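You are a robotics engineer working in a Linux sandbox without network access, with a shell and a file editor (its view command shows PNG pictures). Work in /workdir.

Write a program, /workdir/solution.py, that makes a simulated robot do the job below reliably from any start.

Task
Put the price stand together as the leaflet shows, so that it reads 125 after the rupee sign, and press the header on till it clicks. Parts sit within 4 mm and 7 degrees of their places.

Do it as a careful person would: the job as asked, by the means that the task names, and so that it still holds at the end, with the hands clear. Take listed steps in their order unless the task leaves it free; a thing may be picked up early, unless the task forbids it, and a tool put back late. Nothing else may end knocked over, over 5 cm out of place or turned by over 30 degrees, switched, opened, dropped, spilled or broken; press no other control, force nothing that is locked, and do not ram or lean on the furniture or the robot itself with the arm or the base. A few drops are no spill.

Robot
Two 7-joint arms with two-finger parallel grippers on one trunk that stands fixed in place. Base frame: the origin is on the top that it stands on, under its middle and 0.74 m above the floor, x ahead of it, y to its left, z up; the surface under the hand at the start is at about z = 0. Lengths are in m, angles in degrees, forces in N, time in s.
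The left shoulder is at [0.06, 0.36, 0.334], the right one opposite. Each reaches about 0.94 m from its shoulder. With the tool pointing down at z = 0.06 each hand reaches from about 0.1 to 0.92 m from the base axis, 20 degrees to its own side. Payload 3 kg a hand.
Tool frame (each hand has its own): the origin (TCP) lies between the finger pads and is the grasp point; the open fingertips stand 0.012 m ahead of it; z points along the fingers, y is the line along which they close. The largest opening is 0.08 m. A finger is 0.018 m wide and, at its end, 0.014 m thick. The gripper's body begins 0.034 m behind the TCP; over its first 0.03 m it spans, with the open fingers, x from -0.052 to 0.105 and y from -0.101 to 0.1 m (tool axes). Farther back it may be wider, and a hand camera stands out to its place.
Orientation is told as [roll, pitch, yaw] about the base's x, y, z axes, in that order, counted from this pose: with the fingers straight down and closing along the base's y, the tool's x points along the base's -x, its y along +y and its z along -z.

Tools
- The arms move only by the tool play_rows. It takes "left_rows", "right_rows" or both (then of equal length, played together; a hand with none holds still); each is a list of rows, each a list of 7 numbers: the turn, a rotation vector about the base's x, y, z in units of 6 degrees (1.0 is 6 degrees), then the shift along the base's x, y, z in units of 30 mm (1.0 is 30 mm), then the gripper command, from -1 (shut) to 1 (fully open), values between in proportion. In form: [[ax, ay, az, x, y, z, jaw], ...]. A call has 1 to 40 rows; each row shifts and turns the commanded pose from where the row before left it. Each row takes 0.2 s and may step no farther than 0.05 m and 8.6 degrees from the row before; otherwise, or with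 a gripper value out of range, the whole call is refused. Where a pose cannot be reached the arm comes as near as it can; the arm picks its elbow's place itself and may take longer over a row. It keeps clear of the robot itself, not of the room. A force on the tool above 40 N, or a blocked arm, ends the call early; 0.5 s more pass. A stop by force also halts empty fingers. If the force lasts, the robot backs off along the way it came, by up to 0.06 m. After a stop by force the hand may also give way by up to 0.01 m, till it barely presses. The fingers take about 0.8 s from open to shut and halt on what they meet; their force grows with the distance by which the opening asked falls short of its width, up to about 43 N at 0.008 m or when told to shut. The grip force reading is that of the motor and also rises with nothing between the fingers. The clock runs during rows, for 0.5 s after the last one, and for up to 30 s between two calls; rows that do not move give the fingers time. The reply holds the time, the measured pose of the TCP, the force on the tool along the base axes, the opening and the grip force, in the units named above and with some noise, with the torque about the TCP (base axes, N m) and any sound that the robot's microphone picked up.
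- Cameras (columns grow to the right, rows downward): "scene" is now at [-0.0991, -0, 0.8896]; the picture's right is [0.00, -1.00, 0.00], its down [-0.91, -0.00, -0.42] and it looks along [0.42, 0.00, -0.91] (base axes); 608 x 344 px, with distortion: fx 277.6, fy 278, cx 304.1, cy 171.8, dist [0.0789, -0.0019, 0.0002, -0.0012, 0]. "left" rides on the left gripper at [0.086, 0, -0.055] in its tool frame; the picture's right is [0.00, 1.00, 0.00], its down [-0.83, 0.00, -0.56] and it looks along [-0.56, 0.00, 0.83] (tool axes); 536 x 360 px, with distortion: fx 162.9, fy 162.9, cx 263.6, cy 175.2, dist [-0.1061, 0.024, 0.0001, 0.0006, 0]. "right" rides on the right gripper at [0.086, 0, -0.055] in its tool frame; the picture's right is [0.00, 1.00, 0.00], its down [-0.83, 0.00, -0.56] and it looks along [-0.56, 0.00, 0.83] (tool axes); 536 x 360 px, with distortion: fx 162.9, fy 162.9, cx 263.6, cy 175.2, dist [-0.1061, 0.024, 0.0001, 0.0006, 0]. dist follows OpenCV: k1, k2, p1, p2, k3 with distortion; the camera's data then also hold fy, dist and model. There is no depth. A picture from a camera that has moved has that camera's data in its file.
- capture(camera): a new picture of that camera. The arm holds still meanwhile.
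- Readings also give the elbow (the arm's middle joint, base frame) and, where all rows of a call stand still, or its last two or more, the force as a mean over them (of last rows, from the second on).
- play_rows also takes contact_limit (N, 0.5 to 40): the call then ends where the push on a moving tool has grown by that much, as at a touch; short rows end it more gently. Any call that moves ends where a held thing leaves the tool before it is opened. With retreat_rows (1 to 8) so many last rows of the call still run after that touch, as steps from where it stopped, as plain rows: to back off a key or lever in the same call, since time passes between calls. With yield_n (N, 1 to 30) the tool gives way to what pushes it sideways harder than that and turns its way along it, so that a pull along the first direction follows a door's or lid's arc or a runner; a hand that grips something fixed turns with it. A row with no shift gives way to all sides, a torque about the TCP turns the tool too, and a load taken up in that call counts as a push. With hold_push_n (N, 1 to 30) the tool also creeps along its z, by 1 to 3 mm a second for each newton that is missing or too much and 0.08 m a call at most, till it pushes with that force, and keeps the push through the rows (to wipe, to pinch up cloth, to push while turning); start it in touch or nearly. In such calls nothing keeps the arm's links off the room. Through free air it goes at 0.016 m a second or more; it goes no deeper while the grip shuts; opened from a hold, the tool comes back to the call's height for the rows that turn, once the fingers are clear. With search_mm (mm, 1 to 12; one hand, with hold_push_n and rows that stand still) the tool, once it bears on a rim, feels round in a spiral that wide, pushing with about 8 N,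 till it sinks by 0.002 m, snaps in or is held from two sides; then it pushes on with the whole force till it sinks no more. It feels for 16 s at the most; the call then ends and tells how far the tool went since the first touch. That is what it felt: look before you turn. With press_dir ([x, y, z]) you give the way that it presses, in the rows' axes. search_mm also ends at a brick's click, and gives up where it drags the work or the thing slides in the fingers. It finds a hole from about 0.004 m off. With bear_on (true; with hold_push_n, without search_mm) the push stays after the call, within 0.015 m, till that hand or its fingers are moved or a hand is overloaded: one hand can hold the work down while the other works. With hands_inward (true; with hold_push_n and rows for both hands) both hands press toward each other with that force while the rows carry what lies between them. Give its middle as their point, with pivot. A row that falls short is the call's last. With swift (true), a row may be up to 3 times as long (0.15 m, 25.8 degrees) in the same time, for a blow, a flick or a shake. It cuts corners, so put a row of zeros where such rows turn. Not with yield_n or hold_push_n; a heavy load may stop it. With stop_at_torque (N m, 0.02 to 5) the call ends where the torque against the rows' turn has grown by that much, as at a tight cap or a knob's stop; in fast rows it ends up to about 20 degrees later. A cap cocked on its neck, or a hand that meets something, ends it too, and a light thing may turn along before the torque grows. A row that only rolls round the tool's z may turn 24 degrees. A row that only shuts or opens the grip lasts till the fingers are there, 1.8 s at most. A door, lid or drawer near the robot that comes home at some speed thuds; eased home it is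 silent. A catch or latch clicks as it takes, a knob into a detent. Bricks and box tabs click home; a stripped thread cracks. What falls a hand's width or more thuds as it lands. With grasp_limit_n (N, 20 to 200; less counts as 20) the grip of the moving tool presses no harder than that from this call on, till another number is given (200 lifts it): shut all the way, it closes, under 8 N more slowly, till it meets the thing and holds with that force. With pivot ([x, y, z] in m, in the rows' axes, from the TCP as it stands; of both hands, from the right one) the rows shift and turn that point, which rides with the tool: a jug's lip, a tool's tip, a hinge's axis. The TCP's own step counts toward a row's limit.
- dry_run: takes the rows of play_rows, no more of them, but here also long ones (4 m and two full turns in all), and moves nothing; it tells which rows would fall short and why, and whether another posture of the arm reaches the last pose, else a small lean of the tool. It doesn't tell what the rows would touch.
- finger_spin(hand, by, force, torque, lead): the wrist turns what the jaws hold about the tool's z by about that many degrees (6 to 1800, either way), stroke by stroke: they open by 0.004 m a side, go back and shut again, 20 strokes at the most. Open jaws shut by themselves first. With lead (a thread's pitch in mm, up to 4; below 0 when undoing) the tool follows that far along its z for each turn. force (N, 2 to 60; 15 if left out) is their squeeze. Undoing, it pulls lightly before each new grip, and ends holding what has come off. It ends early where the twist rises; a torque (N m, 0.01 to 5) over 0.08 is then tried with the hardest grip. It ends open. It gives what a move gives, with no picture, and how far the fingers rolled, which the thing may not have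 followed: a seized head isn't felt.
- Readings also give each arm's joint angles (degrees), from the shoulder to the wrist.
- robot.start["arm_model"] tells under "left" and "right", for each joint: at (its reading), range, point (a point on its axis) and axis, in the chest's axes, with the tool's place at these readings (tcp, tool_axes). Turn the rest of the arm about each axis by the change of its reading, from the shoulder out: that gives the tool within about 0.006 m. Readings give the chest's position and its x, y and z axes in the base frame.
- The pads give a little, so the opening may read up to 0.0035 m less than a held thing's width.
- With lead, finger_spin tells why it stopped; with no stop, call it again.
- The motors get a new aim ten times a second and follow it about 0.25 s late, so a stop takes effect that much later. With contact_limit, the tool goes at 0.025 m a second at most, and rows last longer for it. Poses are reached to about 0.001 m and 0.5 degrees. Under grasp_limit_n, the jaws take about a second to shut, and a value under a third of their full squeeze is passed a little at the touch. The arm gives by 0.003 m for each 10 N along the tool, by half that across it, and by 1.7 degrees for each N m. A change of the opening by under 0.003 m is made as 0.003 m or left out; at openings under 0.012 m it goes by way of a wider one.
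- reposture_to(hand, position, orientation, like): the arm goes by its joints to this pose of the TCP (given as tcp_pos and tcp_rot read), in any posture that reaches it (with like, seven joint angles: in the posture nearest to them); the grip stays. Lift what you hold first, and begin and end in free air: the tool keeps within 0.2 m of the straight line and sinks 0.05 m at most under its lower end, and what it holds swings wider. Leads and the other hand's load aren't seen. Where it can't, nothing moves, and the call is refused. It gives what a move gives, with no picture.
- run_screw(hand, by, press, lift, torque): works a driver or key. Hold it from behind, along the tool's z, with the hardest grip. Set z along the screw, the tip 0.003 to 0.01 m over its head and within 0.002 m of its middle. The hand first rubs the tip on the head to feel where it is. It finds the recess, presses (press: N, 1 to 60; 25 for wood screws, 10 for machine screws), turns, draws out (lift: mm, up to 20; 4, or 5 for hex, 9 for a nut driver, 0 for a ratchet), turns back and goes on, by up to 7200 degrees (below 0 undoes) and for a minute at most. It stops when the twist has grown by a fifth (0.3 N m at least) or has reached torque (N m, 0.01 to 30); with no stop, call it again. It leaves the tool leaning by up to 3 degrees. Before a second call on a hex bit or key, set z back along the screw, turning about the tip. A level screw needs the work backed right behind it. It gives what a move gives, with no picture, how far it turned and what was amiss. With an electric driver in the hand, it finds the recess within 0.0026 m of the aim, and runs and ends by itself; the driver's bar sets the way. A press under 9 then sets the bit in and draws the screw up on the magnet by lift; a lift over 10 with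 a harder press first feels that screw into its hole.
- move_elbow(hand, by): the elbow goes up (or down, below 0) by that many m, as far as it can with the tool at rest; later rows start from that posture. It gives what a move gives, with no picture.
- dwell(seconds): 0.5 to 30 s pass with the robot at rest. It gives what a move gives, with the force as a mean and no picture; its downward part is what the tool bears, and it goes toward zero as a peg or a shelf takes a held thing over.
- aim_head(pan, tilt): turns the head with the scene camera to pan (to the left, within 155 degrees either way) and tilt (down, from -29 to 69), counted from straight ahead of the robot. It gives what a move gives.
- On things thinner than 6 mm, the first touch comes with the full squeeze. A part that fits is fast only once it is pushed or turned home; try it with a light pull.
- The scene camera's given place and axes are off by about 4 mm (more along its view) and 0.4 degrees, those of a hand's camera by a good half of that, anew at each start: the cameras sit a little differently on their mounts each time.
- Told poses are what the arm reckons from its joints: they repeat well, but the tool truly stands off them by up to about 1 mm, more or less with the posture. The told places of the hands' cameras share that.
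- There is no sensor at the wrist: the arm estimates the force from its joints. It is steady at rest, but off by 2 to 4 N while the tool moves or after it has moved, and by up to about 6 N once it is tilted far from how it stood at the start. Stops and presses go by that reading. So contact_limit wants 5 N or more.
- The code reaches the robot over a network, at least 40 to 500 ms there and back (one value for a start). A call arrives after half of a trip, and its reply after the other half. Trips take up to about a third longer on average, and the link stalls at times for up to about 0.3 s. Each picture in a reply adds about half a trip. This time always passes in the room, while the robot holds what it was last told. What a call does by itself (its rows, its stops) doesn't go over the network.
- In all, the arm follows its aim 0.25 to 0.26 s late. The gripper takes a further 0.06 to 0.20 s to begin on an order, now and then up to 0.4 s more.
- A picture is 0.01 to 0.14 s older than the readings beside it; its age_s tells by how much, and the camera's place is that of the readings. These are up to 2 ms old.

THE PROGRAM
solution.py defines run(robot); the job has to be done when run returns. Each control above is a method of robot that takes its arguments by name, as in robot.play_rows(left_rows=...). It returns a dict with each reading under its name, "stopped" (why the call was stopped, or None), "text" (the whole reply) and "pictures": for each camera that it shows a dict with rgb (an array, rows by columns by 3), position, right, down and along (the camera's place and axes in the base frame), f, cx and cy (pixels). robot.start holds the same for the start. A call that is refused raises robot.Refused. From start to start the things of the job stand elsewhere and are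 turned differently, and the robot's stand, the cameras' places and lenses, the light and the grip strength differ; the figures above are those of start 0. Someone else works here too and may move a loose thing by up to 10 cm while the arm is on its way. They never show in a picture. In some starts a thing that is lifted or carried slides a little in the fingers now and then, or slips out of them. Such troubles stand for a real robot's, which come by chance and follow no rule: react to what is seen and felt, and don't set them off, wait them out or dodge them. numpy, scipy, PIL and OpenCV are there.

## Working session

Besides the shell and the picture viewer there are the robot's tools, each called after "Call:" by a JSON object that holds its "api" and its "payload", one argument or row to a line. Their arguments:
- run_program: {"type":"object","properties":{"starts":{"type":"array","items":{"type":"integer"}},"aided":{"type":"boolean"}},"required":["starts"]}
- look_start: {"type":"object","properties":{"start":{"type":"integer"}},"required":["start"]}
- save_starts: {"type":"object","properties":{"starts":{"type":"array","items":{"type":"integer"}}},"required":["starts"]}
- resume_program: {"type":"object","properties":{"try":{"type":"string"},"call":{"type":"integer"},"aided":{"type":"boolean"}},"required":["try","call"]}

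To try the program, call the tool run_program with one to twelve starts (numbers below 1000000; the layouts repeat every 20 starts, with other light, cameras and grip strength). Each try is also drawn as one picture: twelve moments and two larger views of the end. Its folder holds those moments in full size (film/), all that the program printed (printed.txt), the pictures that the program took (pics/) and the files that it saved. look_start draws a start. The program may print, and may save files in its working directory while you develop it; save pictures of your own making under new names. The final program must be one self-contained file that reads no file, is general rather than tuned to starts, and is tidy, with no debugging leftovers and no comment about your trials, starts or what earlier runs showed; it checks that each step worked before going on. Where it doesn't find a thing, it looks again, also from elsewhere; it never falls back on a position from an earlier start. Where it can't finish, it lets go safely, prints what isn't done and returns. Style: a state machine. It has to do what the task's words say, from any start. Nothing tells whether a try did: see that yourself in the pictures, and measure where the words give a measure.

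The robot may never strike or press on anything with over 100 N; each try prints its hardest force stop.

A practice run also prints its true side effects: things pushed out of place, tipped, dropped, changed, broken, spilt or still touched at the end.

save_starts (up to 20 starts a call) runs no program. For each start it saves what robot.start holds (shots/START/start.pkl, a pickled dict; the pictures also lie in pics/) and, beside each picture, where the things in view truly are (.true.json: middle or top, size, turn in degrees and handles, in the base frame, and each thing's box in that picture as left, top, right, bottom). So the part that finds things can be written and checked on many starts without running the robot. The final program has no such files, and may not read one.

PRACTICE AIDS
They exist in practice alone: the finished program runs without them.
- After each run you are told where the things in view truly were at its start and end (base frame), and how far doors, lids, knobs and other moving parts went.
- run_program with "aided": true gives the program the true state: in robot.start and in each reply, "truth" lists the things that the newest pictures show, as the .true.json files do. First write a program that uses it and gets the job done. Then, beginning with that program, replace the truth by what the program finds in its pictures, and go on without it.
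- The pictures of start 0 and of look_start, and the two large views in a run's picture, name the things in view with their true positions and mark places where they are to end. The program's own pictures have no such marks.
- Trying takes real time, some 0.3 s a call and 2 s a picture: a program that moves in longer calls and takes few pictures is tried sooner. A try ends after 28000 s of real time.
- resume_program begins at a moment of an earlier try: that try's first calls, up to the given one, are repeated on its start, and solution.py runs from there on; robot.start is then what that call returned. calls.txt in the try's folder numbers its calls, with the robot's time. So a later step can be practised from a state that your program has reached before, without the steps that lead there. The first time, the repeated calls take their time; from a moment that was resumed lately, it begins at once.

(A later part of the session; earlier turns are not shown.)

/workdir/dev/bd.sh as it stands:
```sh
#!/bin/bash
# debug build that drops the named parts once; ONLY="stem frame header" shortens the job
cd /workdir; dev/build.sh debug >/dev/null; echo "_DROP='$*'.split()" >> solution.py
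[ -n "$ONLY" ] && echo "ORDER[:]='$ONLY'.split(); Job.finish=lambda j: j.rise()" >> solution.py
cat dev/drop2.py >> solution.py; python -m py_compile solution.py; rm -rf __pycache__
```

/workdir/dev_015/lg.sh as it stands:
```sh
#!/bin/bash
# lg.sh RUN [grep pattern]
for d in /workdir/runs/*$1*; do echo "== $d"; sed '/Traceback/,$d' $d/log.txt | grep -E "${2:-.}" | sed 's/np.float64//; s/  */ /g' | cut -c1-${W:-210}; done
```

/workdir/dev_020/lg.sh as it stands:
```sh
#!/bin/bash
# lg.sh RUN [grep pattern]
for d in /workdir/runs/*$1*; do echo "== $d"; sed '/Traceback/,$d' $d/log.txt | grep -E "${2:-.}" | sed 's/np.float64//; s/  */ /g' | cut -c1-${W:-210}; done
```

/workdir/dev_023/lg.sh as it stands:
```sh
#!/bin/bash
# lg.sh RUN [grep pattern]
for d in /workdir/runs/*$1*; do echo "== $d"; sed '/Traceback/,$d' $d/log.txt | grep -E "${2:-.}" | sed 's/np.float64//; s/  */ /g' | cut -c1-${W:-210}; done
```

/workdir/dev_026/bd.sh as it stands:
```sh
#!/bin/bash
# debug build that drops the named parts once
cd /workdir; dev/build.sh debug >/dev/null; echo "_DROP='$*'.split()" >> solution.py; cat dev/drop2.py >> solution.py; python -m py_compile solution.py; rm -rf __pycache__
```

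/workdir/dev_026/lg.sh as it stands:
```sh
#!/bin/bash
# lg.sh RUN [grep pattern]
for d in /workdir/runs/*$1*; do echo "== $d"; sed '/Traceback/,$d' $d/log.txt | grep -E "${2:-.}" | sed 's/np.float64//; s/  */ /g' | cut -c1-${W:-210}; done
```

```bash
cd /workdir && ONLY="stem frame header" dev/bd.sh none; W=150 dev/lg.sh 029_start140 '[A-Z]{4}|found|plan|hold |dry|!!|ways|seen' | awk '/DROP/{f=1} f' | uniq -f4 -w40 | head -22;  W=170 dev/lg.sh 029_start152 'DROP|DRAG|TAKE|LAY|found|plan|hold |!!|ways|noted|seen|grip 0 |track.*header s' | awk '/DROP/{f=1} f' | head -90
```

```text
 49 95.9 DROP stem
 49 95.9 LOST ['stem'] r h=164.8 F=[-0.1 -2.7 0.6] w=80.2 
 51 99.1 SEARCH ['stem'] r 
 69 124.9 found q0.87 [171.5 285.6 23.3] tilt 107 up1 truth ([0.17, 0.285, 0.023], 108)
 69 124.9 CHOOSE ['stem'] r 
 70 124.9 dry (row 3: the arm would meet the other arm; short by 0.001 m and 3.0 degrees
 72 124.9 dry (row 5: the arm would meet the other arm; short by 0.007 m and 0.0 degrees
 74 124.9 dry (row 3: the arm would meet the other arm; short by 0.002 m and 4.0 degrees
 76 124.9 dry (row 8: the arm would meet the other arm; short by 0.071 m and 0.0 degrees
 77 124.9 dry (row 7: the arm would meet the other arm; short by 0.004 m and 0.0 degrees
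 78 124.9 dry (row 8: the arm would meet the other arm; short by 0.076 m and 0.0 degrees
 83 124.9 dry (row 3: the arm would meet the other arm; short by 0.002 m and 4.0 degrees
 83 124.9 plan r stem None
 83 124.9 DRAG ['stem'] r 
 83 124.9 ways [[0, -43]]
 84 124.9 dry (row 19: the arm would meet the other arm; short by 0.035 m and 0.0 degrees; no clear post
 85 124.9 dry (row 20: the arm would meet the robot's body; short by 0.039 m and 0.0 degrees
 86 124.9 dry (row 4: the arm would meet the other arm; short by 0.005 m and 11.0 degrees; no clear post
 87 124.9 dry (row 17: the arm would meet the robot's body; short by 0.035 m and 0.0 degrees; no clear p
 88 124.9 dry (row 15: the arm would meet the other arm; short by 0.049 m and 0.0 degrees; no clear post
 89 124.9 dry (row 14: the arm would meet the robot's body; short by 0.003 m and 0.0 degrees; no clear p
 90 124.9 dry (row 17: the arm would meet the other arm; short by 0.033 m and 0.0 degrees; no clear post
 49 80.4 DROP stem
 70 105.8 found q0.85 [169.9 252.5 22.3] tilt 108 up1 truth ([0.171, 0.252, 0.024], 109)
 79 105.8 plan r stem c4.8 [-8. 0. 20.] y-180 l-58 0>0
 79 105.8 TAKE_UP ['stem'] r 
 85 123.2 seen look_down stem 0.84 z 42.0
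 87 126.5 !! play_rows {'contact_limit': 8} right hand out of reach, approached as far as the arm can: row 6 (row 6: the arm would meet the robot's body; short by 0.003 m
 89 130.9 hold False [-0.6 -2.7 40. 0.1 0. -0.1] w39.9
108 148.5 found q0.80 [169.1 252.6 21.9] tilt 108 up1 truth ([0.171, 0.252, 0.024], 109)
116 148.5 plan r stem c4.8 [-8. 0. 20.] y-180 l-58 0>0
116 148.5 TAKE_UP ['stem'] r 
122 165.6 seen look_down stem 0.90 z 32.2
126 172.4 grip 0 0.0201 F [-0.7 0. -0.1]
126 172.4 hold True [-0.1 0. 0.6 -0.2 -0.1 -0.2] w20.1
133 192.1 TAKE_OVER ['stem'] l 
134 192.1 plan l stem c0.2 [ 0. 0. 73.] y90 l0 90>180
143 204.8 grip 0 0.0201 F [1.8 0.9 2. ]
143 204.8 hold True [ 0.2 -0.1 -0.2 0. -0.1 -0.1] w20.1
151 220.4 noted [-1.2 -0.2 -0.1 0. -0.7 -0. ] T[ 0.2 -1.1 -0.7]/-0.3/t0 s0.67
167 241.2 !! play_rows {'hold_push_n': 10, 'search_mm': 3, 'press_dir': [0, 0, -1]} STOP the left tool went since the first touch: [-0.0004, 0.0003, -0.0297] | stopped in
174 248.7 seen check stem 0.71 z 14.2
191 278.7 plan r frame c0.3 [ 0. 0. 68.] y90 l0 0>0
197 285.3 seen look_down frame 0.92 z 18.0
200 290.6 grip 0 0.0141 F [1.9 1. 1.2]
201 290.6 noted [-0.5 0.1 -0. -0.2 -0. 0.1] T[-1. 0.7 0.1]/-0.4/t0 s0.73
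204 295.5 DROP frame
225 318.1 found q0.96 [443.4 273.4 16.9] tilt 89 up1 truth ([0.444, 0.273, 0.017], 90)
226 318.1 plan r frame c1.3 [-6. 0. 8.] y0 l90 0>0
226 318.1 TAKE_UP ['frame'] r 
232 343.4 seen look_down frame 0.96 z 16.8
236 352.0 grip 0 0.03 F [1.3 0.1 0.1]
236 352.0 hold True [ 0.6 -0.3 -4.8 -0.1 0.2 -0.3] w30.0
243 374.5 TAKE_OVER ['frame'] l 
244 374.5 plan l frame c0.8 [ 0. 0. 68.] y-90 l0 0>0
253 393.2 grip 0 0.0141 F [-1.3 -0.2 -0.1]
253 393.2 hold True [-0.5 0.5 0.2 -0.1 0.2 0.1] w14.1
261 408.9 noted [ 0.6 -0. 1.6 0.1 1. 0.1] T[-0.5 0.3 -0.5]/-0.0/t1 s0.92
282 437.6 seen check frame 0.97 z 64.8
298 467.8 track True 4 foot s0.97 T[ 0.5 -0.2 -0.9]/0.5/t0 ; parts s0.97 T[ 0.3 0.5 -7.9]/-0.2/t0 ; header s0.93 [ 0.1 0.2 -0.1 -0. -0.1 -0.2] T[0.2 0.6 0.1]/-0.4/t0 ; fr
299 467.8 plan r header c0.3 [ 0. 0. 50.] y90 l0 0>0
301 471.2 track True 1 parts s0.95 T[-0.1 1.3 -7.9]/-0.1/t0 ; header s0.50 [-0.2 -0.3 0. 0. 0.1 0.2] T[-0.4 0.9 0.2]/0.1/t0
305 474.8 track True 3 parts s0.97 T[-0.7 1.2 -7.8]/-0.2/t0 ; header s0.96 [ 0.1 -0.4 0. 0. -0.1 -0. ] T[-0.7 0.7 0.3]/-0.2/t0
305 474.8 seen look_down header 0.96 z 18.0
309 480.8 grip 0 0.0042 F [1.3 2. 0.1]
310 480.8 noted [-0.4 0. 0.1 -0.1 -0. 0. ] T[-1.2 1.1 0.3]/0.6/t0 s0.76
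313 485.5 !! play_rows {} heard: thud
313 485.5 DROP header
334 508.2 found q0.99 [321.4 262.1 32.6] tilt 76 up1 truth ([0.322, 0.262, 0.033], 77)
335 508.2 plan r header c1.2 [-16. 85. 13.] y90 l0 0>0
335 508.2 TAKE_UP ['header'] r 
341 526.0 track True 3 header s0.98 T[-0.2 0.5 -0.6]/0.5/t77
341 526.0 seen look_down header 0.97 z 24.4
344 531.0 hold False [-9.6 -0.8 38.8 -0.2 0.1 -0.3] w44.8
363 551.1 found q0.94 [317.6 262.1 32.1] tilt 77 up1 truth ([0.318, 0.262, 0.032], 78)
364 551.1 plan r header c1.4 [-16. 85. 13.] y90 l0 0>0
364 551.1 TAKE_UP ['header'] r 
369 568.5 !! play_rows {} right hand out of reach, approached as far as the arm can: row 2 (row 2: the arm would meet the robot's body; short by 0.004 m and 0.0 degrees)
370 568.5 track True 3 header s0.98 T[-0.2 0.7 -0.2]/0.5/t78
370 568.5 seen look_down header 0.97 z 24.6
374 574.6 !! play_rows {} right hand out of reach, approached as far as the arm can: row 1 (row 1: the arm would meet the robot's body; short by 0.022 m and 0.0 degrees)
374 574.6 hold False [-3. -0.2 17.3 0.3 -0. 0. ] w44.8
393 595.1 found q0.95 [317.2 261.9 31.5] tilt 77 up1 truth ([0.318, 0.262, 0.032], 78)
395 595.1 plan r header c2.1 [-16. 70. 13.] y90 l0 0>0
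395 595.1 TAKE_UP ['header'] r 
401 612.6 track True 3 header s0.98 T[-0.7 0.6 -0.7]/-0.2/t78
401 612.6 seen look_down header 0.97 z 24.1
405 618.7 hold False [-7.7 -0.9 38.6 0.2 -0.2 -0.2] w44.8
424 639.1 found q0.99 [317.5 263.2 31.9] tilt 77 up1 truth ([0.318, 0.263, 0.032], 78)
426 639.1 plan r header c2.1 [-16. 70. 13.] y90 l0 0>0
426 639.1 TAKE_UP ['header'] r 
432 657.7 track True 3 header s0.98 T[-0.4 0.7 -0.3]/-0.3/t78
432 657.7 seen look_down header 0.97 z 24.6
436 663.5 hold False [-8.7 -0.9 38. -0. -0.3 -0.1] w44.8
455 683.4 found q0.97 [317.3 263.2 31.9] tilt 77 up1 truth ([0.318, 0.263, 0.032], 78)
457 683.4 plan r header c2.1 [-16. 70. 13.] y90 l0 0>0
457 683.4 TAKE_UP ['header'] r 
463 701.3 track True 3 header s0.98 T[-0.5 0.6 -0.5]/-0.3/t78
463 701.3 seen look_down header 0.97 z 24.3
466 706.1 hold False [-8. -0.9 38.6 -0.1 0. -0.1] w44.8
485 726.2 found q0.95 [317.4 263.8 31.9] tilt 77 up1 truth ([0.318, 0.263, 0.032], 78)
487 726.2 plan r header c2.1 [-16. 70. 13.] y90 l0 0>0
487 726.2 TAKE_UP ['header'] r 
493 743.6 track True 3 header s0.98 T[-0.4 1.1 -0.5]/-0.4/t78
493 743.6 seen look_down header 0.97 z 24.5
497 749.7 hold False [-8.2 -1.4 38.2 -0.1 -0.3 -0.5] w44.8
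516 770.2 found q0.96 [314.5 263.7 31.2] tilt 78 up1 truth ([0.315, 0.263, 0.031], 79)
518 770.2 plan r header c2.2 [-16. 70. 13.] y90 l0 0>0
518 770.2 TAKE_UP ['header'] r 
```

Call:
{"api": "run_program", "payload": {
  "starts": [177],
  "aided": true
}}

```text
start 177: the program ran to its end; ended at 214 s after 141 calls; force stops 0; side effects: none; picture: runs/030_start177/film.png
truly, at the start (base frame, m): price stand foot middle [0.286, 0.063, 0.023], turned -165.0 degrees; square stem middle [0.26, 0.311, 0.049], turned -95.0 degrees; price frame middle [0.393, 0.299, 0.057], turned -95.0 degrees; rupee sign tile middle [0.264, -0.159, 0.043], turned -98.0 degrees; figure one tile middle [0.324, -0.232, 0.065], turned -98.0 degrees; figure two tile middle [0.342, -0.105, 0.065], turned -98.0 degrees; figure five tile middle [0.273, -0.095, 0.043], turned -98.0 degrees; offer header middle [0.318, 0.305, 0.053], turned -95.0 degrees; figure three tile middle [0.333, -0.169, 0.065], turned -98.0 degrees; price stand leaflet middle [0.583, 0.134, 0.133], turned -98.0 degrees; tile holder middle [0.299, -0.164, 0.02], turned -98.0 degrees; figure seven tile middle [0.255, -0.222, 0.043], turned -98.0 degrees; parts holder middle [0.328, 0.304, 0.017], turned -95.0 degrees
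truly, at the end (base frame, m): price stand foot middle [0.288, 0.061, 0.023], turned -165.0 degrees; square stem middle [0.288, 0.061, 0.057], turned -76.0 degrees; price frame middle [0.288, 0.062, 0.118], turned -76.0 degrees; rupee sign tile middle [0.264, -0.159, 0.043], turned -98.0 degrees; figure one tile middle [0.324, -0.232, 0.065], turned -98.0 degrees; figure two tile middle [0.342, -0.105, 0.065], turned -98.0 degrees; figure five tile middle [0.273, -0.095, 0.043], turned -98.0 degrees; offer header middle [0.288, 0.062, 0.192], turned -76.0 degrees; figure three tile middle [0.333, -0.169, 0.065], turned -98.0 degrees; tile holder middle [0.299, -0.164, 0.02], turned -98.0 degrees; figure seven tile middle [0.255, -0.222, 0.043], turned -98.0 degrees; parts holder middle [0.328, 0.304, 0.017], turned -95.0 degrees; price stand leaflet middle [0.583, 0.134, 0.133], turned -98.0 degrees
```

```bash
cd /workdir && ls && ls dev && wc -l dev/p*.py && cat dev/build.sh dev/bd.sh dev/drop2.py
```

```text
dev
dev_014
dev_015
dev_020
dev_023
dev_024
dev_026
pics
runs
shots
solution.py
start0
ba.py
base.py
bd.sh
bias.py
build.sh
collect.py
debug.py
dims.py
drop.py
drop2.py
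kin.py
layouts.py
lg.sh
mont.py
off.py
online.py
online.sh
p1_geo.py
p2_arm.py
p3_model.py
p4_vision.py
p4b_search.py
p5_job.py
pics.py
replay.py
slides.py
st.sh
stray.py
stray2.py
sub.py
vis0.py
zh.py
zoom.py
zz.py
   92 dev/p1_geo.py
  162 dev/p2_arm.py
  172 dev/p3_model.py
  313 dev/p4_vision.py
  126 dev/p4b_search.py
  907 dev/p5_job.py
   13 dev/pics.py
 1785 total
#!/bin/bash
cd /workdir; cat dev/p1_geo.py dev/p2_arm.py dev/p3_model.py dev/p4_vision.py dev/p4b_search.py dev/p5_job.py > solution.py
[ "$1" = debug ] && cat dev/debug.py >> solution.py
python -m py_compile solution.py && rm -rf __pycache__; wc -l solution.py
#!/bin/bash
# debug build that drops the named parts once; ONLY="stem frame header" shortens the job
cd /workdir; dev/build.sh debug >/dev/null; echo "_DROP='$*'.split()" >> solution.py
[ -n "$ONLY" ] && echo "ORDER[:]='$ONLY'.split(); Job.finish=lambda j: j.rise()" >> solution.py
cat dev/drop2.py >> solution.py; python -m py_compile solution.py; rm -rf __pycache__

# dev: let parts go on the first lift, to practise the recovery
_carry=Job.carry
def _dropping(j):
    if not hasattr(j,'_todrop'):
        j._rng=np.random.default_rng(int(abs(j.robot.start['pictures']['left']['rgb'].sum())))
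        j._todrop=[n if n!='tile' else str(j._rng.choice(list(POCKETS))) for n in _DROP]
    if j.todo[0] in j._todrop:
        j._todrop.remove(j.todo[0]); r=j._rng
        j.arm.go(shifted(j.arm.pose,(r.uniform(0,.008),r.uniform(-.003,.003),r.uniform(.05,.16))))
        j.arm.laden=False; j.arm.grip(0.08); j.robot.log('DROP',j.todo[0]); raise Slipped()
    return _carry(j)
_dropping.__name__='carry'; Job.carry=_dropping
```

```bash
cd /workdir && cat dev/p5_job.py | sed -n 1,520p
```

```text
# ---------------------------------------------------------------- the job

ORDER = ["stem", "frame", "rupee", "1", "2", "5", "header"]
LOOK_OUTS = [[(0.30, 0.02, 0), (0.32, 0.13, 45), (0.30, 0.03, 90), (0.30, 0.11, 150)],   # x, y across, yaw
             [(0.40, 0.25, 90), (0.28, 0.18, 60), (0.24, -0.02, 60)],
             [(0.38, 0.0, 0), (0.38, 0.05, 130), (0.34, 0.24, 120)]]
# Aims that are tried in turn at a rim: along the fingers' closing line, which is seen best, and across it.
AIMS = [(0.0, 0.0)] + sorted(itertools.product(span(1.2 * MM, 0.6 * MM), span(2.1 * MM, 0.7 * MM)),
                             key=lambda aim: np.hypot(1.6 * aim[0], aim[1]))
SHIFTS = [pose(yaw=angle)[:3, 0] * length for length in (0.016, 0.029, 0.042, 0.06, 0.08, 0.10)
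          for angle in range(0, 360, 30)]
# Searches in turn: how far a fallen part is thought to have got, and where the hand circles, from where it fell.
SEARCHES = [(0.07, (0, 0, 0)), (0.035, (0.02, 0.02, 0)), (0.14, (0, -0.1, 0)), (0.15, (0, 0.1, 0))]
MOST_SHIFT = 0.043      # how far a holder may be slid in all
NO_WAY = 6.0            # the cost of a step for which there is no grip


LEANS = range(-32, 33, 8)


def top_grips(height, offsets):
    """Grips from above across a thing's depth, in its own axes, each with its cost."""
    return [(hand_pose((0, offset, height), yaw, lean), abs(offset) / (max(offsets) or 1))
            for yaw, offset, lean in itertools.product((90, -90), offsets, LEANS)]


def side_grips(heights, tips):
    """Grips across a lying part's width, with the fingertips so far past its middle; the first are the best."""
    return [(pose(yaw=yaw) @ hand_pose((tip - 0.012, 0, height), 0, 90 + lean) @ pose(yaw=roll),
             abs(lean) / 32 + 50 * abs(height - heights[0]) + 150 * (tips[0] - tip) + roll / 250)
            for yaw, roll, height, tip, lean in itertools.product((0, 180), (0, 180), heights, tips, LEANS)]


def rail_grips():
    """Grips across the height of the lying header's rail, off its middle to leave room for the other hand."""
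    return [(pose(yaw=yaw) @ hand_pose((-0.0155, end * along, 0.0127), 0, 90) @ pose(yaw=roll), 4.25 - 50 * along)
            for yaw, roll, end, along in itertools.product((0, 180), (90, -90), (1, -1), (0.085, 0.07))]


class Kind:
    """How a thing may be gripped; for a part also where it goes, how deep it enters and how hard it is pushed."""

    def __init__(self, thickness, grips, turns=(0,), carrier=None, seat=(0, 0, 0), depth=0.0, pushes=()):
        self.thickness, self.grips, self.turns = thickness, grips, turns
        self.carrier, self.seat, self.depth, self.pushes = carrier, pose(seat), depth, pushes

    def place(self):
        return self.carrier.pose() @ self.seat


TILE_GRIPS = top_grips(0.066, (0, 0.008, -0.008))
FOOT = Kind(0.0336, top_grips(0.038, (0,)), (0, 90))
LYING = {"stem": Kind(0.020, side_grips((0.03, 0.02, 0.04), (0.004, 0.0, -0.004)), (0, 90)),
         "frame": Kind(0.030, side_grips((0.008, 0.004), (0.006, 0.0, -0.006))),
         "header": Kind(0.0253, rail_grips()),
         **dict.fromkeys(POCKETS, Kind(0.0437, side_grips((0.022, 0.012, 0.032), (0.005, 0.0005, -0.0015))))}


class Plan:
    """A grip in the part's own axes, with the part counted as turned so much at its holder and in its seat."""

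    def __init__(self, grip, turn_from, turn_to, cost):
        self.grip, self.turn_from, self.turn_to, self.cost = grip, pose(yaw=turn_from), pose(yaw=turn_to), cost

    def above(self, thing, height, aside=0.0):
        """The hand's pose this far over the grip, and to the side along its closing line."""
        tool = thing.pose() @ self.turn_from @ self.grip
        up = np.cross(tool[:3, 1], np.cross((0, 0, 1), tool[:3, 1]))
        return shifted(tool, height * up / norm(up) + aside * tool[:3, 1])


class Job:
    def __init__(self, robot):
        self.robot = robot
        self.arm, self.idle = Arm(robot, "left"), Arm(robot, "right")
        self.roots = self.foot, self.board, self.rack = make_foot(), make_board(), make_rack()
        self.parts = {part.name: part for part in (make_stem(), make_frame(), make_header())}
        for name, part in self.parts.items():
            part.put(self.board, pose(BOARD_SEATS[name]), ON_RIB if name == "header" else IN_HOLDER)
        self.tiles = [make_tile("tile") for _ in RACK_SEATS]
        for tile, seat in zip(self.tiles, RACK_SEATS):
            tile.put(self.rack, pose(seat), IN_HOLDER)
        stem, frame, header = self.parts.values()
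        self.bodies = [*self.roots, stem, frame, header, *self.tiles]
        self.homes = {body: (body.parent, body.seat, body.play) for body in self.bodies}
        self.kinds = {
            "stem": Kind(0.020, top_grips(0.073, (0,)), (0, 90, 180, 270), self.foot, (0, 0, 0.0142), 0.0318, (20, 30)),
            "frame": Kind(0.014, top_grips(0.068, (0, 0.0482, -0.0482)), (0,), stem, (0, 0, 0.0648), 0.0202, (20, 30)),
            "header": Kind(0.004, top_grips(0.050, (0, 0.02, -0.02, 0.04, -0.04)), (0, 180), frame, (0, 0, 0.078),
                           0.020, (25, 32, 39))}
        for name, across in POCKETS.items():
            self.kinds[name] = Kind(0.005, TILE_GRIPS, (0,), frame, (0, across, 0.028), 0.050, (9, 14))
        self.todo = list(ORDER)
        self.views = []
        self.plan = self.gripped = self.arranged_for = self.last_seen = self.taken_up = None
        self.other_hand = []        # its shapes, while it holds a part out
        self.pressed_home = False
        self.counts = {}
        self.slid = {root: np.zeros(3) for root in self.roots}
        self.dead_ends = set()      # (arm, kind) for which no grip was in reach

    @property
    def part(self):
        return self.parts[self.todo[0]]

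    @property
    def kind(self):
        return self.kinds[self.todo[0]]

    def count(self, what, most):
        """Count a repeat within the present step, and give up after too many."""
        key = len(self.todo), what
        self.counts[key] = self.counts.get(key, 0) + 1
        if self.counts[key] > most:
            raise Trouble(f"{what} did not succeed")
        return self.counts[key]

    def scene(self):
        return [body for body in self.bodies if body.known()] + self.other_hand

    def family(self, root):
        return [body for body in self.scene() if root in body.chain()]

    def load(self):
        return [body for body in self.scene() if body.held()]

    def tiles_read(self):
        return all(name in self.parts for name in POCKETS)

    def source(self):
        """The thing on the table that is needed next, besides the foot."""
        return self.part.chain()[-1] if self.tiles_read() else self.rack

    def astray(self):
        return self.source() not in self.roots

    def travel(self):
        return OFFER + 0.16 if self.other_hand else TRAVEL

    def over_seat(self, height, aside=0.0, across=0.0):
        """The hand's pose that has the held part this high over its seat."""
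        return self.kind.place() @ self.plan.turn_to @ pose((aside, across, height)) @ inv(self.part.in_parent())

    def height_over_seat(self):
        return (inv(self.kind.place()) @ self.part.pose())[2, 3]

    # ---- room for the hand

    def fixtures(self):
        return [(MAST, pose())] + [(ARM_BASE, pose(arm.shoulder * (1, 1, 0))) for arm in (self.arm, self.idle)]

    def leaflet(self):
        """The nearest that the leaflet may stand, leaning back behind the holders."""
        return pose((self.rack.pose()[0, 3] + 0.1, 0, 0), pitch=27)

    def room(self, tool, opening=None, skip=()):
        """The gap between the hand at this pose, with what it holds, and everything else."""
        fingers = make_fingers(self.arm.width if opening is None else opening)
        movers = [(HAND, tool), (fingers, tool)] + [(body, body.pose(tool)) for body in self.load()]
        others = [(body, body.pose()) for body in self.scene() if not body.held() and body not in skip]
        return min(gap(*mover, *other) for mover in movers for other in others + [(MAST, pose()), (TABLE_TOP, pose())])

    def base_room(self, tool):
        """How far the gripper's body stays from the axes of both arms' bases."""
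        rim = carry(tool, [(x, y, z) for x in (-0.035, 0.035) for y in (-0.1, -0.05, 0, 0.05, 0.1)
                           for z in (-0.04, -0.1)] + [(0.105, 0, -0.06)])
        return min(norm(rim[:, :2] - arm.shoulder[:2], axis=1).min() for arm in (self.arm, self.idle))

    def clear_of(self, tool):
        """The same pose, raised till the hand has room."""
        while self.room(tool) < 0.007 and tool[2, 3] < self.travel():
            tool = shifted(tool, (0, 0, 0.005))
        return tool

    def off_shoulders(self, tool):
        while self.base_room(tool) < 0.14:
            tool = shifted(tool, (0.01, 0, 0))
        return tool

    def gate(self, tool):
        """The pose at travel height from which the hand comes down to this one, clear of the shoulders."""
        return self.off_shoulders(raised(tool, self.travel()))

    def rise(self):
        if self.arm.pose[2, 3] < self.travel() - 0.01:
            clear = self.clear_of(shifted(self.arm.pose, (0, 0, 0.025)))
            self.arm.go(clear, self.gate(clear))

    def home_in(self, goal, tip, within):
        """Small steps land at random: repeat them till a point of the tool is truly over its place."""
        for step in range(12):
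            miss = difference(self.arm.pose @ pose(tip), goal @ pose(tip))
            if norm(miss[:2]) < within and abs(miss[2]) < 2.5 * MM and norm(miss[3:]) < (0.35 + 0.02 * step) * DEG:
                break
            within *= 1.06
            share = 1.0 if norm(miss[:2]) > 1.2 * MM else 0.75
            turn = miss[3:] * (norm(miss[3:]) > 0.25 * DEG)
            change = np.r_[share * miss[:2], miss[2] + 1.5 * MM * (step % 2), turn]
            if not self.arm.move(advanced(self.arm.pose @ pose(tip), change) @ inv(pose(tip)), step=0.003,
                                 contact_limit=6):
                return False
        return True

    # ---- looking

    def snap(self):
        return View(self.arm, self.robot.capture(camera=self.arm.side)["pictures"][self.arm.side])

    def look(self, *places):
        """Take a picture from each of these poses, or from where the hand is."""
        for place in places or [None]:
            if place is not None:
                self.arm.go(place)
            self.views.append(self.snap())
            if self.load():
                self.follow_slide()

    def note_grip(self, astray):
        """See how the part lies in the fingers before it is lifted."""
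        part = self.part
        self.views, part.play = [self.snap()], LOOSELY_KNOWN if astray else JUST_GRIPPED
        fit(self.views, [part], self.scene(), (6, 4, 2.5, 1.5))
        self.gripped = part.in_parent()
        part.put(self.arm, self.gripped, LOOSELY_KNOWN if astray else IN_FINGERS, part.pivot[:3, 3])

    def follow_slide(self):
        """See whether the held part has sunk between the pads; if so, the older views no longer hold."""
        part, view, scene = self.part, self.views[-1], self.scene()
        off_centre, loose = abs(part.pivot[1, 3]) > 0.012, part.play is LOOSELY_KNOWN
        start, rolls = part.in_parent() if loose else self.gripped, span(20, 1.0) if off_centre else (0.0,)
        scores, seats = scan(view, part, scene, start, np.arange(-2, 34, 0.5) * MM, rolls)
        moves = np.array([norm(difference(part.in_parent(), seat) * (1, 1, 1, 0.05, 0.05, 0.05)) for seat in seats])
        if scores.max() > scores[moves <= max(moves.min(), 1.5 * MM)].max() + 0.06:
            seat = seats[scores.argmax()]
            part.put(self.arm, seat, LOOSELY_KNOWN if off_centre or loose else IN_FINGERS, inv(seat)[:3, 3])
            self.views = [view]

    def locate(self, root):
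        """Find a thing in the present views: where it was, or else, if it stands on the table, anywhere."""
        scene = [body for body in self.bodies if body.known() or root in body.chain()] + self.other_hand

        def attempt(place, reaches=(6, 4, 2.5, 1.5)):
            return trial(self.views, root, scene, place, root.play, reaches)

        if self.other_hand and root is self.part:
            return self.locate_held_out()
        quality, place = attempt(root.pose(), (2.5, 1.5)) if root.known() else (0, None)
        if quality < 0.88 and root.known():
            quality, place = max((quality, place), attempt(root.pose()), key=lambda result: result[0])
        if root not in self.roots:
            if quality >= root.least_support:
                root.put(None, place, ASTRAY, root.middle[:3, 3])
            return quality >= root.least_support
        if quality < 0.75:
            middle = heading(root.pose()) if root.known() else (-7 if root is self.foot else 0)
            others = [body.pose()[:3, 3] for body in self.roots if body is not root and body.known()]
            places = likely_places(self.views, root, middle + np.arange(-45, 46, 3), self.load())
            trials = [attempt(place) for place in places
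                      if all(norm(place[:3, 3] - other) > 0.06 for other in others)]
            quality, place = max(trials + [(quality, place)], key=lambda result: result[0])
        if quality >= 0.7:
            root.put(None, pose((*place[:2, 3], 0), heading(place)), ON_TABLE)
        return quality >= 0.7

    def locate_held_out(self):
        """The part in the other hand may have drooped or sunk between the pads."""
        part, in_hand, fits = self.part, self.taken_up[2], []
        for droop, depth in itertools.product(span(18, 6), span(3.5, 3.5)):
            start = self.idle.pose @ pose((0, 0, depth * MM), pitch=droop) @ in_hand
            quality, place = trial(self.views, part, self.scene(), start, HELD_OUT, (3, 2, 1.5))
            fits.append((quality - abs(droop) / 150 - abs(depth) / 100, place))
        quality, place = max(fits + [(part.least_support, self.idle.pose @ in_hand)], key=lambda result: result[0])
        part.put(None, place, HELD_OUT, part.middle[:3, 3])
        return True

    def track(self, *roots):
        """Bring these things, with all that they carry, and the held part up to date."""
        for root in roots:
            if not self.locate(root):
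                return False
            if self.arm.mount_doubt[0, 0] > (1.5 * MM) ** 2:       # this camera's first use
                fit(self.views, [root], self.scene(), (6, 4, 2.5, 1.5))
        fit(self.views, sum((self.family(root) for root in roots), self.load()), self.scene())
        return True

    def still_there(self, root):
        """Track a thing. False if it is not found, or if it has been moved."""
        before = root.pose()
        return self.track(root) and distance(before, root.pose()) < 0.01

    def circle(self, at):
        """Poses all round a point that the arm can hold, with the camera turned toward it."""
        leaflet, tools = self.leaflet(), []
        for turn in (70, 20, -30, -80, -130):
            tool = pose((*at[:2], 0), self.arm.bearing(at) + self.arm.sign * turn) @ hand_pose((-0.03, 0, 0.17), 0)
            tool = self.clear_of(self.off_shoulders(tool))
            while gap(HAND, tool, LEAFLET, leaflet) < 0.01 or gap(make_fingers(0.08), tool, LEAFLET, leaflet) < 0.01:
                tool = shifted(tool, (0, 0, 0.01))
            if self.arm.strain(tool) < 1 and self.arm.can_follow(self.gate((tools + [tool])[0]), *tools, tool):
                tools.append(tool)
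        return tools

    def face_view(self, tiles):
        """A pose that the arm can reach from which the fronts of all these tiles show well."""
        faces = np.array([tile.pose() @ pose((0, 0, 0.03)) for tile in tiles])
        middle = pose(faces[:, :3, 3].mean(0), heading(faces[0]))
        choices = []
        for yaw, back, side, height in itertools.product(range(-90, 91, 30), (0.0, 0.03, 0.06, 0.09, 0.12),
                                                         (0.0, 0.05, 0.1), (0.1, 0.13, 0.16, 0.2)):
            tool = middle @ hand_pose((-back, -np.sign(yaw) * side, height), yaw)
            camera = tool @ self.arm.told_mount
            rays = faces[:, :3, 3] - camera[:3, 3]
            local = rays @ camera[:3, :3]
            framed = (np.abs(local[:, 0]) < 1.3 * local[:, 2]) & (np.abs(local[:, 1] / local[:, 2] + 0.33) < 0.57)
            if framed.all() and self.arm.strain(tool) < 1 and self.base_room(tool) > 0.1:
                choices.append((-((rays @ middle[:3, 0]) / norm(rays, axis=1) ** 2).min(), tool))
        roomy = (tool for _, tool in sorted(choices, key=lambda choice: choice[0]) if self.room(tool) > 0.02)
        return next((tool for tool in itertools.islice(roomy, 12) if self.arm.can_follow(self.gate(tool), tool)), None)

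    def signs_on(self, tiles):
        """Look at these tiles from the front: their scores for each sign, or None if they cannot be seen."""
        tool = self.face_view(tiles)
        if tool is None:
            return None
        self.views = []
        self.look(self.gate(tool), tool)
        found = self.track(tiles[0].chain()[-1])
        scores = np.array([read_sign(self.views, tile, self.scene()) for tile in tiles])
        self.rise()
        return scores * found

    # ---- planning

    def plans(self, arm, thing, kind, seating=True, most_strain=1.02):
        """The grips with which an arm might take a thing, and seat it too, the easiest first."""
        found, opening, lying = [], kind.thickness + 0.02, kind in LYING.values()
        for turn, (grip, grip_cost) in itertools.product((0, 90) if 90 in kind.turns else (0,), kind.grips):
            pick = thing.pose() @ pose(yaw=turn) @ grip
            if tilt(pick) > 45 or arm.strain(pick) > most_strain or self.base_room(pick) < 0.065:
                continue
            for turn_to in kind.turns if seating and not lying else (0,):
                place = arm.offering(grip)[0] if lying else kind.place() @ pose(yaw=turn_to) @ grip if seating else pick
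                swing = abs(arm.wrist_turn(pick) - arm.wrist_turn(place)) * (not lying)
                stops = [pick] if lying else [pick, place]
                strain = max(max(arm.strain(tool), arm.strain(self.gate(tool))) for tool in stops)
                cramp = max(0.0, 0.115 - min(self.base_room(pick), self.base_room(place)))
                cost = (grip_cost + max(tilt(pick), tilt(place)) / 16 + swing / 150
                        + 6 * max(0.0, strain - 0.85) + 60 * cramp)
                if strain <= most_strain and swing <= 165:
                    found.append((Plan(grip, turn, turn_to, cost), pick, place))
        return (plan for plan, pick, place in sorted(found, key=lambda entry: entry[0].cost)
                if gap(HAND, plan.grip, thing, pose()) > 0.002 and gap(make_fingers(opening), plan.grip, thing, pose()) > 0
                and self.room(pick, opening, [thing]) > (0.0005 if lying or self.idle.laden else 0.004)
                and self.room(place, opening, [thing] + self.other_hand) > 0.0005
                and (not lying or self.can_pass(arm, plan.grip, kind.thickness)))

    def hold_out(self, tool, in_hand, opening):
        """Count the part as standing in the other hand, which has this pose."""
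        self.part.put(None, tool @ in_hand, ASTRAY, self.part.middle[:3, 3])
        self.other_hand = [make_hand(), make_fingers(opening)]
        for shape in self.other_hand:
            shape.put(None, tool, ASTRAY)

    def can_pass(self, giver, grip, opening):
        """Whether the other arm would find a grip on the part that this one holds out."""
        with unchanged([self, self.part]):
            self.hold_out(giver.offering(grip)[1], pose((0, 0, -0.005)) @ inv(grip), opening)
            return self.least_cost(self.idle if giver is self.arm else self.arm, self.part, self.kind) < NO_WAY

    def least_cost(self, arm, thing, kind, **limits):
        best = next(self.plans(arm, thing, kind, **limits), None)
        return min(best.cost, NO_WAY - 1) if best else NO_WAY

    def first_in_reach(self, thing, kind, shift=None):
        """The easiest grip that the arm can follow through a shift, to the other hand or to the part's seat."""
        for plan in itertools.islice(self.plans(self.arm, thing, kind, shift is None), 14):
            pick = plan.above(thing, 0)
            above = shifted(pick, (0, 0, 0.045))
            margin = [shifted(pick, (-0.003, side, -0.002)) for side in (-0.003, 0.003)]
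            if shift is not None:
                onward = [shifted(pick, shift), shifted(above, shift)]
                if self.room(onward[0], kind.thickness + 0.02, self.family(thing.chain()[-1])) < 0.004:
                    continue
            elif kind in LYING.values():
                onward = [above, self.gate(above), *self.arm.offering(plan.grip)]
            elif self.other_hand:
                onward = [above]
            else:
                place = kind.place() @ plan.turn_to @ plan.grip
                onward = [above, self.gate(above), self.gate(place), shifted(place, (0, 0, 0.06)), place]
            if self.arm.can_follow(self.gate(above), above, *margin, *onward):
                return plan
        return None

    def outlook(self, names):
        """The cost of each of these steps in turn for the better arm, with some reach to spare."""
        costs = []
        with unchanged(self.bodies):
            for name in names:
                part, kind = self.parts[name], self.kinds[name]
                if part.known() and part.parent is not None:
                    costs.append(min(self.least_cost(arm, part, kind, most_strain=0.98)
                                     for arm in (self.arm, self.idle)))
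                part.put(kind.carrier, kind.seat, IN_SOCKET)
        return np.array(costs)

    def rated_shifts(self, root, names):
        """The ways to move a thing over the table, each with the costs of these steps afterwards, the best first."""
        others = [(body, body.pose()) for body in self.roots if body is not root and body.known()]
        others += self.fixtures()
        deepest = max(root.pose()[0, 3], self.rack.pose()[0, 3] + 0.05)       # the leaflet stands behind
        rated = []
        for shift in SHIFTS:
            place, far = shifted(root.pose(), shift), norm(self.slid[root] + shift) > MOST_SHIFT
            allowed = place[0, 3] <= deepest if root is self.foot else not far
            if allowed and all(gap(root, shifted(root.pose(), share * shift), *other)
                               >= min(0.008, gap(root, root.pose(), *other)) for other in others for share in (0.5, 1)):
                with unchanged([root]):
                    root.put(None, place, ON_TABLE)
                    costs = self.outlook(names)
                rated.append((costs.sum() + 20 * norm(shift) + far, costs, shift))
        return [entry[1:] for entry in sorted(rated, key=lambda entry: entry[0])]

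    def ways_out(self):
        """Free ways to drag the fallen part, first those after which it is easiest to grip and has most room."""
        part, start = self.part, self.part.pose()
        others = self.fixtures() + [(LEAFLET, self.leaflet())]
        others += [(body, body.pose()) for body in self.scene() if body is not part]
        rated = []
        for angle in range(0, 360, 30):
            shift = MOST_SHIFT * pose(yaw=angle)[:3, 0]
            gaps = np.array([[gap(part, shifted(start, share * shift), *other) for other in others]
                             for share in (0, 0.15, 0.5, 1)])
            if (gaps >= np.minimum(gaps[0] - 0.001, 0.003)).all():
                with unchanged([part]):
                    part.put(None, shifted(start, shift), ASTRAY)
                    cost = min(self.least_cost(arm, part, LYING[self.todo[0]]) for arm in (self.arm, self.idle))
                rated.append((cost + np.exp(-gaps[-1] / 0.04).sum(), shift))
        return [shift for _, shift in sorted(rated, key=lambda entry: entry[0])]

    def ways_to_drag(self):
        """Start and end poses for shut fingers on top of the fallen part, first those well clear of the arms."""
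        touch = (self.part.pose() @ self.part.middle)[:3, 3] + (0, 0, 0.2)
        touch[2] -= cast(touch, np.array([(0, 0, -1.0)]), [(self.part.pose(), self.part.hull)])[0][0]
        rated = []
        for (rank, shift), yaw, lean in itertools.product(enumerate(self.ways_out()[:3]), range(0, 360, 30), span(30, 15)):
            start = hand_pose(touch, yaw, lean) @ pose((0, 0, -0.012))
            path = start, shifted(start, shift)
            if all(self.arm.strain(tool) < 0.95 for tool in path):
                free = min(self.base_room(tool @ pose((0, 0, -back))) for tool in path for back in (0, 0.12))
                rated.append((0.02 * rank + abs(lean) / 2000 - min(free, 0.14), path))
        return (path for _, path in sorted(rated, key=lambda entry: entry[0])
                if all(self.room(tool, 0, [self.part]) > 0.002 for tool in path))

    # ---- gripping and pushing

    def look_down(self, thing, kind, plan):
        """Come down toward a grip, looking on the way. False if the thing is not where it was."""
        root = thing.chain()[-1]
        self.arm.set_opening(max(0.06, kind.thickness + 0.026))
        self.views = []
        self.look(self.gate(plan.above(thing, 0.045)))
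        if root in self.roots and not self.still_there(root):
            return False
        aside = max((0.03, -0.03), key=lambda aside: self.base_room(plan.above(thing, 0.06, aside)))
        self.look(self.clear_of(plan.above(thing, 0.06, aside)), self.clear_of(plan.above(thing, 0.035)))
        if not self.still_there(root):
            return False
        return bool(self.other_hand) or support(self.views[-2:], thing, self.scene()) >= thing.least_support

    def take_hold(self, thing, kind, plan):
        """Come down on a thing and grip it. False if it was not there to be gripped."""
        if not self.look_down(thing, kind, plan):
            return False
        self.arm.grip(kind.thickness + 0.02)
        goal = plan.above(thing, 0)
        if kind in LYING.values():      # on till the fingertips touch what the part lies on
            if self.arm.move(plan.above(thing, 0.005), step=0.005, contact_limit=8):
                self.arm.move(plan.above(thing, -0.005), step=0.001, contact_limit=6)
            down = self.arm.pose[2, 3] < goal[2, 3] + 0.0035
        else:
            down = self.arm.move(goal, step=0.005, contact_limit=8) and self.home_in(goal, (0, 0, 0), 0.6 * MM)
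        if not down:
            self.arm.go(plan.above(thing, 0.04))
            return False
        self.arm.grip(0)
        if abs(self.arm.width - kind.thickness) > 0.003:
            self.let_go(kind)
            return False
        return True

    def count_as_held(self):
        """The pads have centred the part between them; along them it lies as it was seen."""
        seen = inv(self.plan.above(self.part, 0)) @ self.arm.pose
        grip = self.plan.grip @ nudge(difference(pose(), seen) * (1, 0, 1, 0, 1, 0))
        self.gripped = inv(grip)
        self.part.put(self.arm, self.gripped, IN_FINGERS, grip[:3, 3])
        self.arm.laden, self.pressed_home = True, False

    def let_go(self, kind):
        self.arm.laden = False
        self.arm.grip(kind.thickness + 0.016)
        self.arm.go(shifted(self.arm.pose, (0, 0, 0.04)), step=0.01)

    def shift_thing(self, root, shift):
        """Carry the bare foot by its socket, or drag a holder by a part that stands in it. False if out of reach."""
        handles = [root] if root is self.foot else [part for part in self.family(root) if part is not root]
        lift = np.array([0, 0, 0.012 if root is self.foot else 0.0])
        for handle in sorted(handles, key=lambda part: abs(np.cross(difference(root.pose(), part.pose())[:3], shift)[2])):
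            kind = FOOT if handle is root else self.kinds["1" if handle in self.tiles else handle.name]
            plan = self.first_in_reach(handle, kind, shift)
            if plan:
                if self.take_hold(handle, kind, plan):
                    start = self.arm.pose
                    if self.arm.move(shifted(start, lift), step=0.002):
                        self.arm.move(shifted(self.arm.pose, shift), step=0.002, contact_limit=15)
                        self.arm.move(shifted(self.arm.pose, -1.1 * lift), step=0.002)
                    moved = difference(start, self.arm.pose)[:3] * (1, 1, 0)
                    root.put(None, shifted(root.pose(), moved), ON_TABLE)
                    self.slid[root] = self.slid[root] + moved
```

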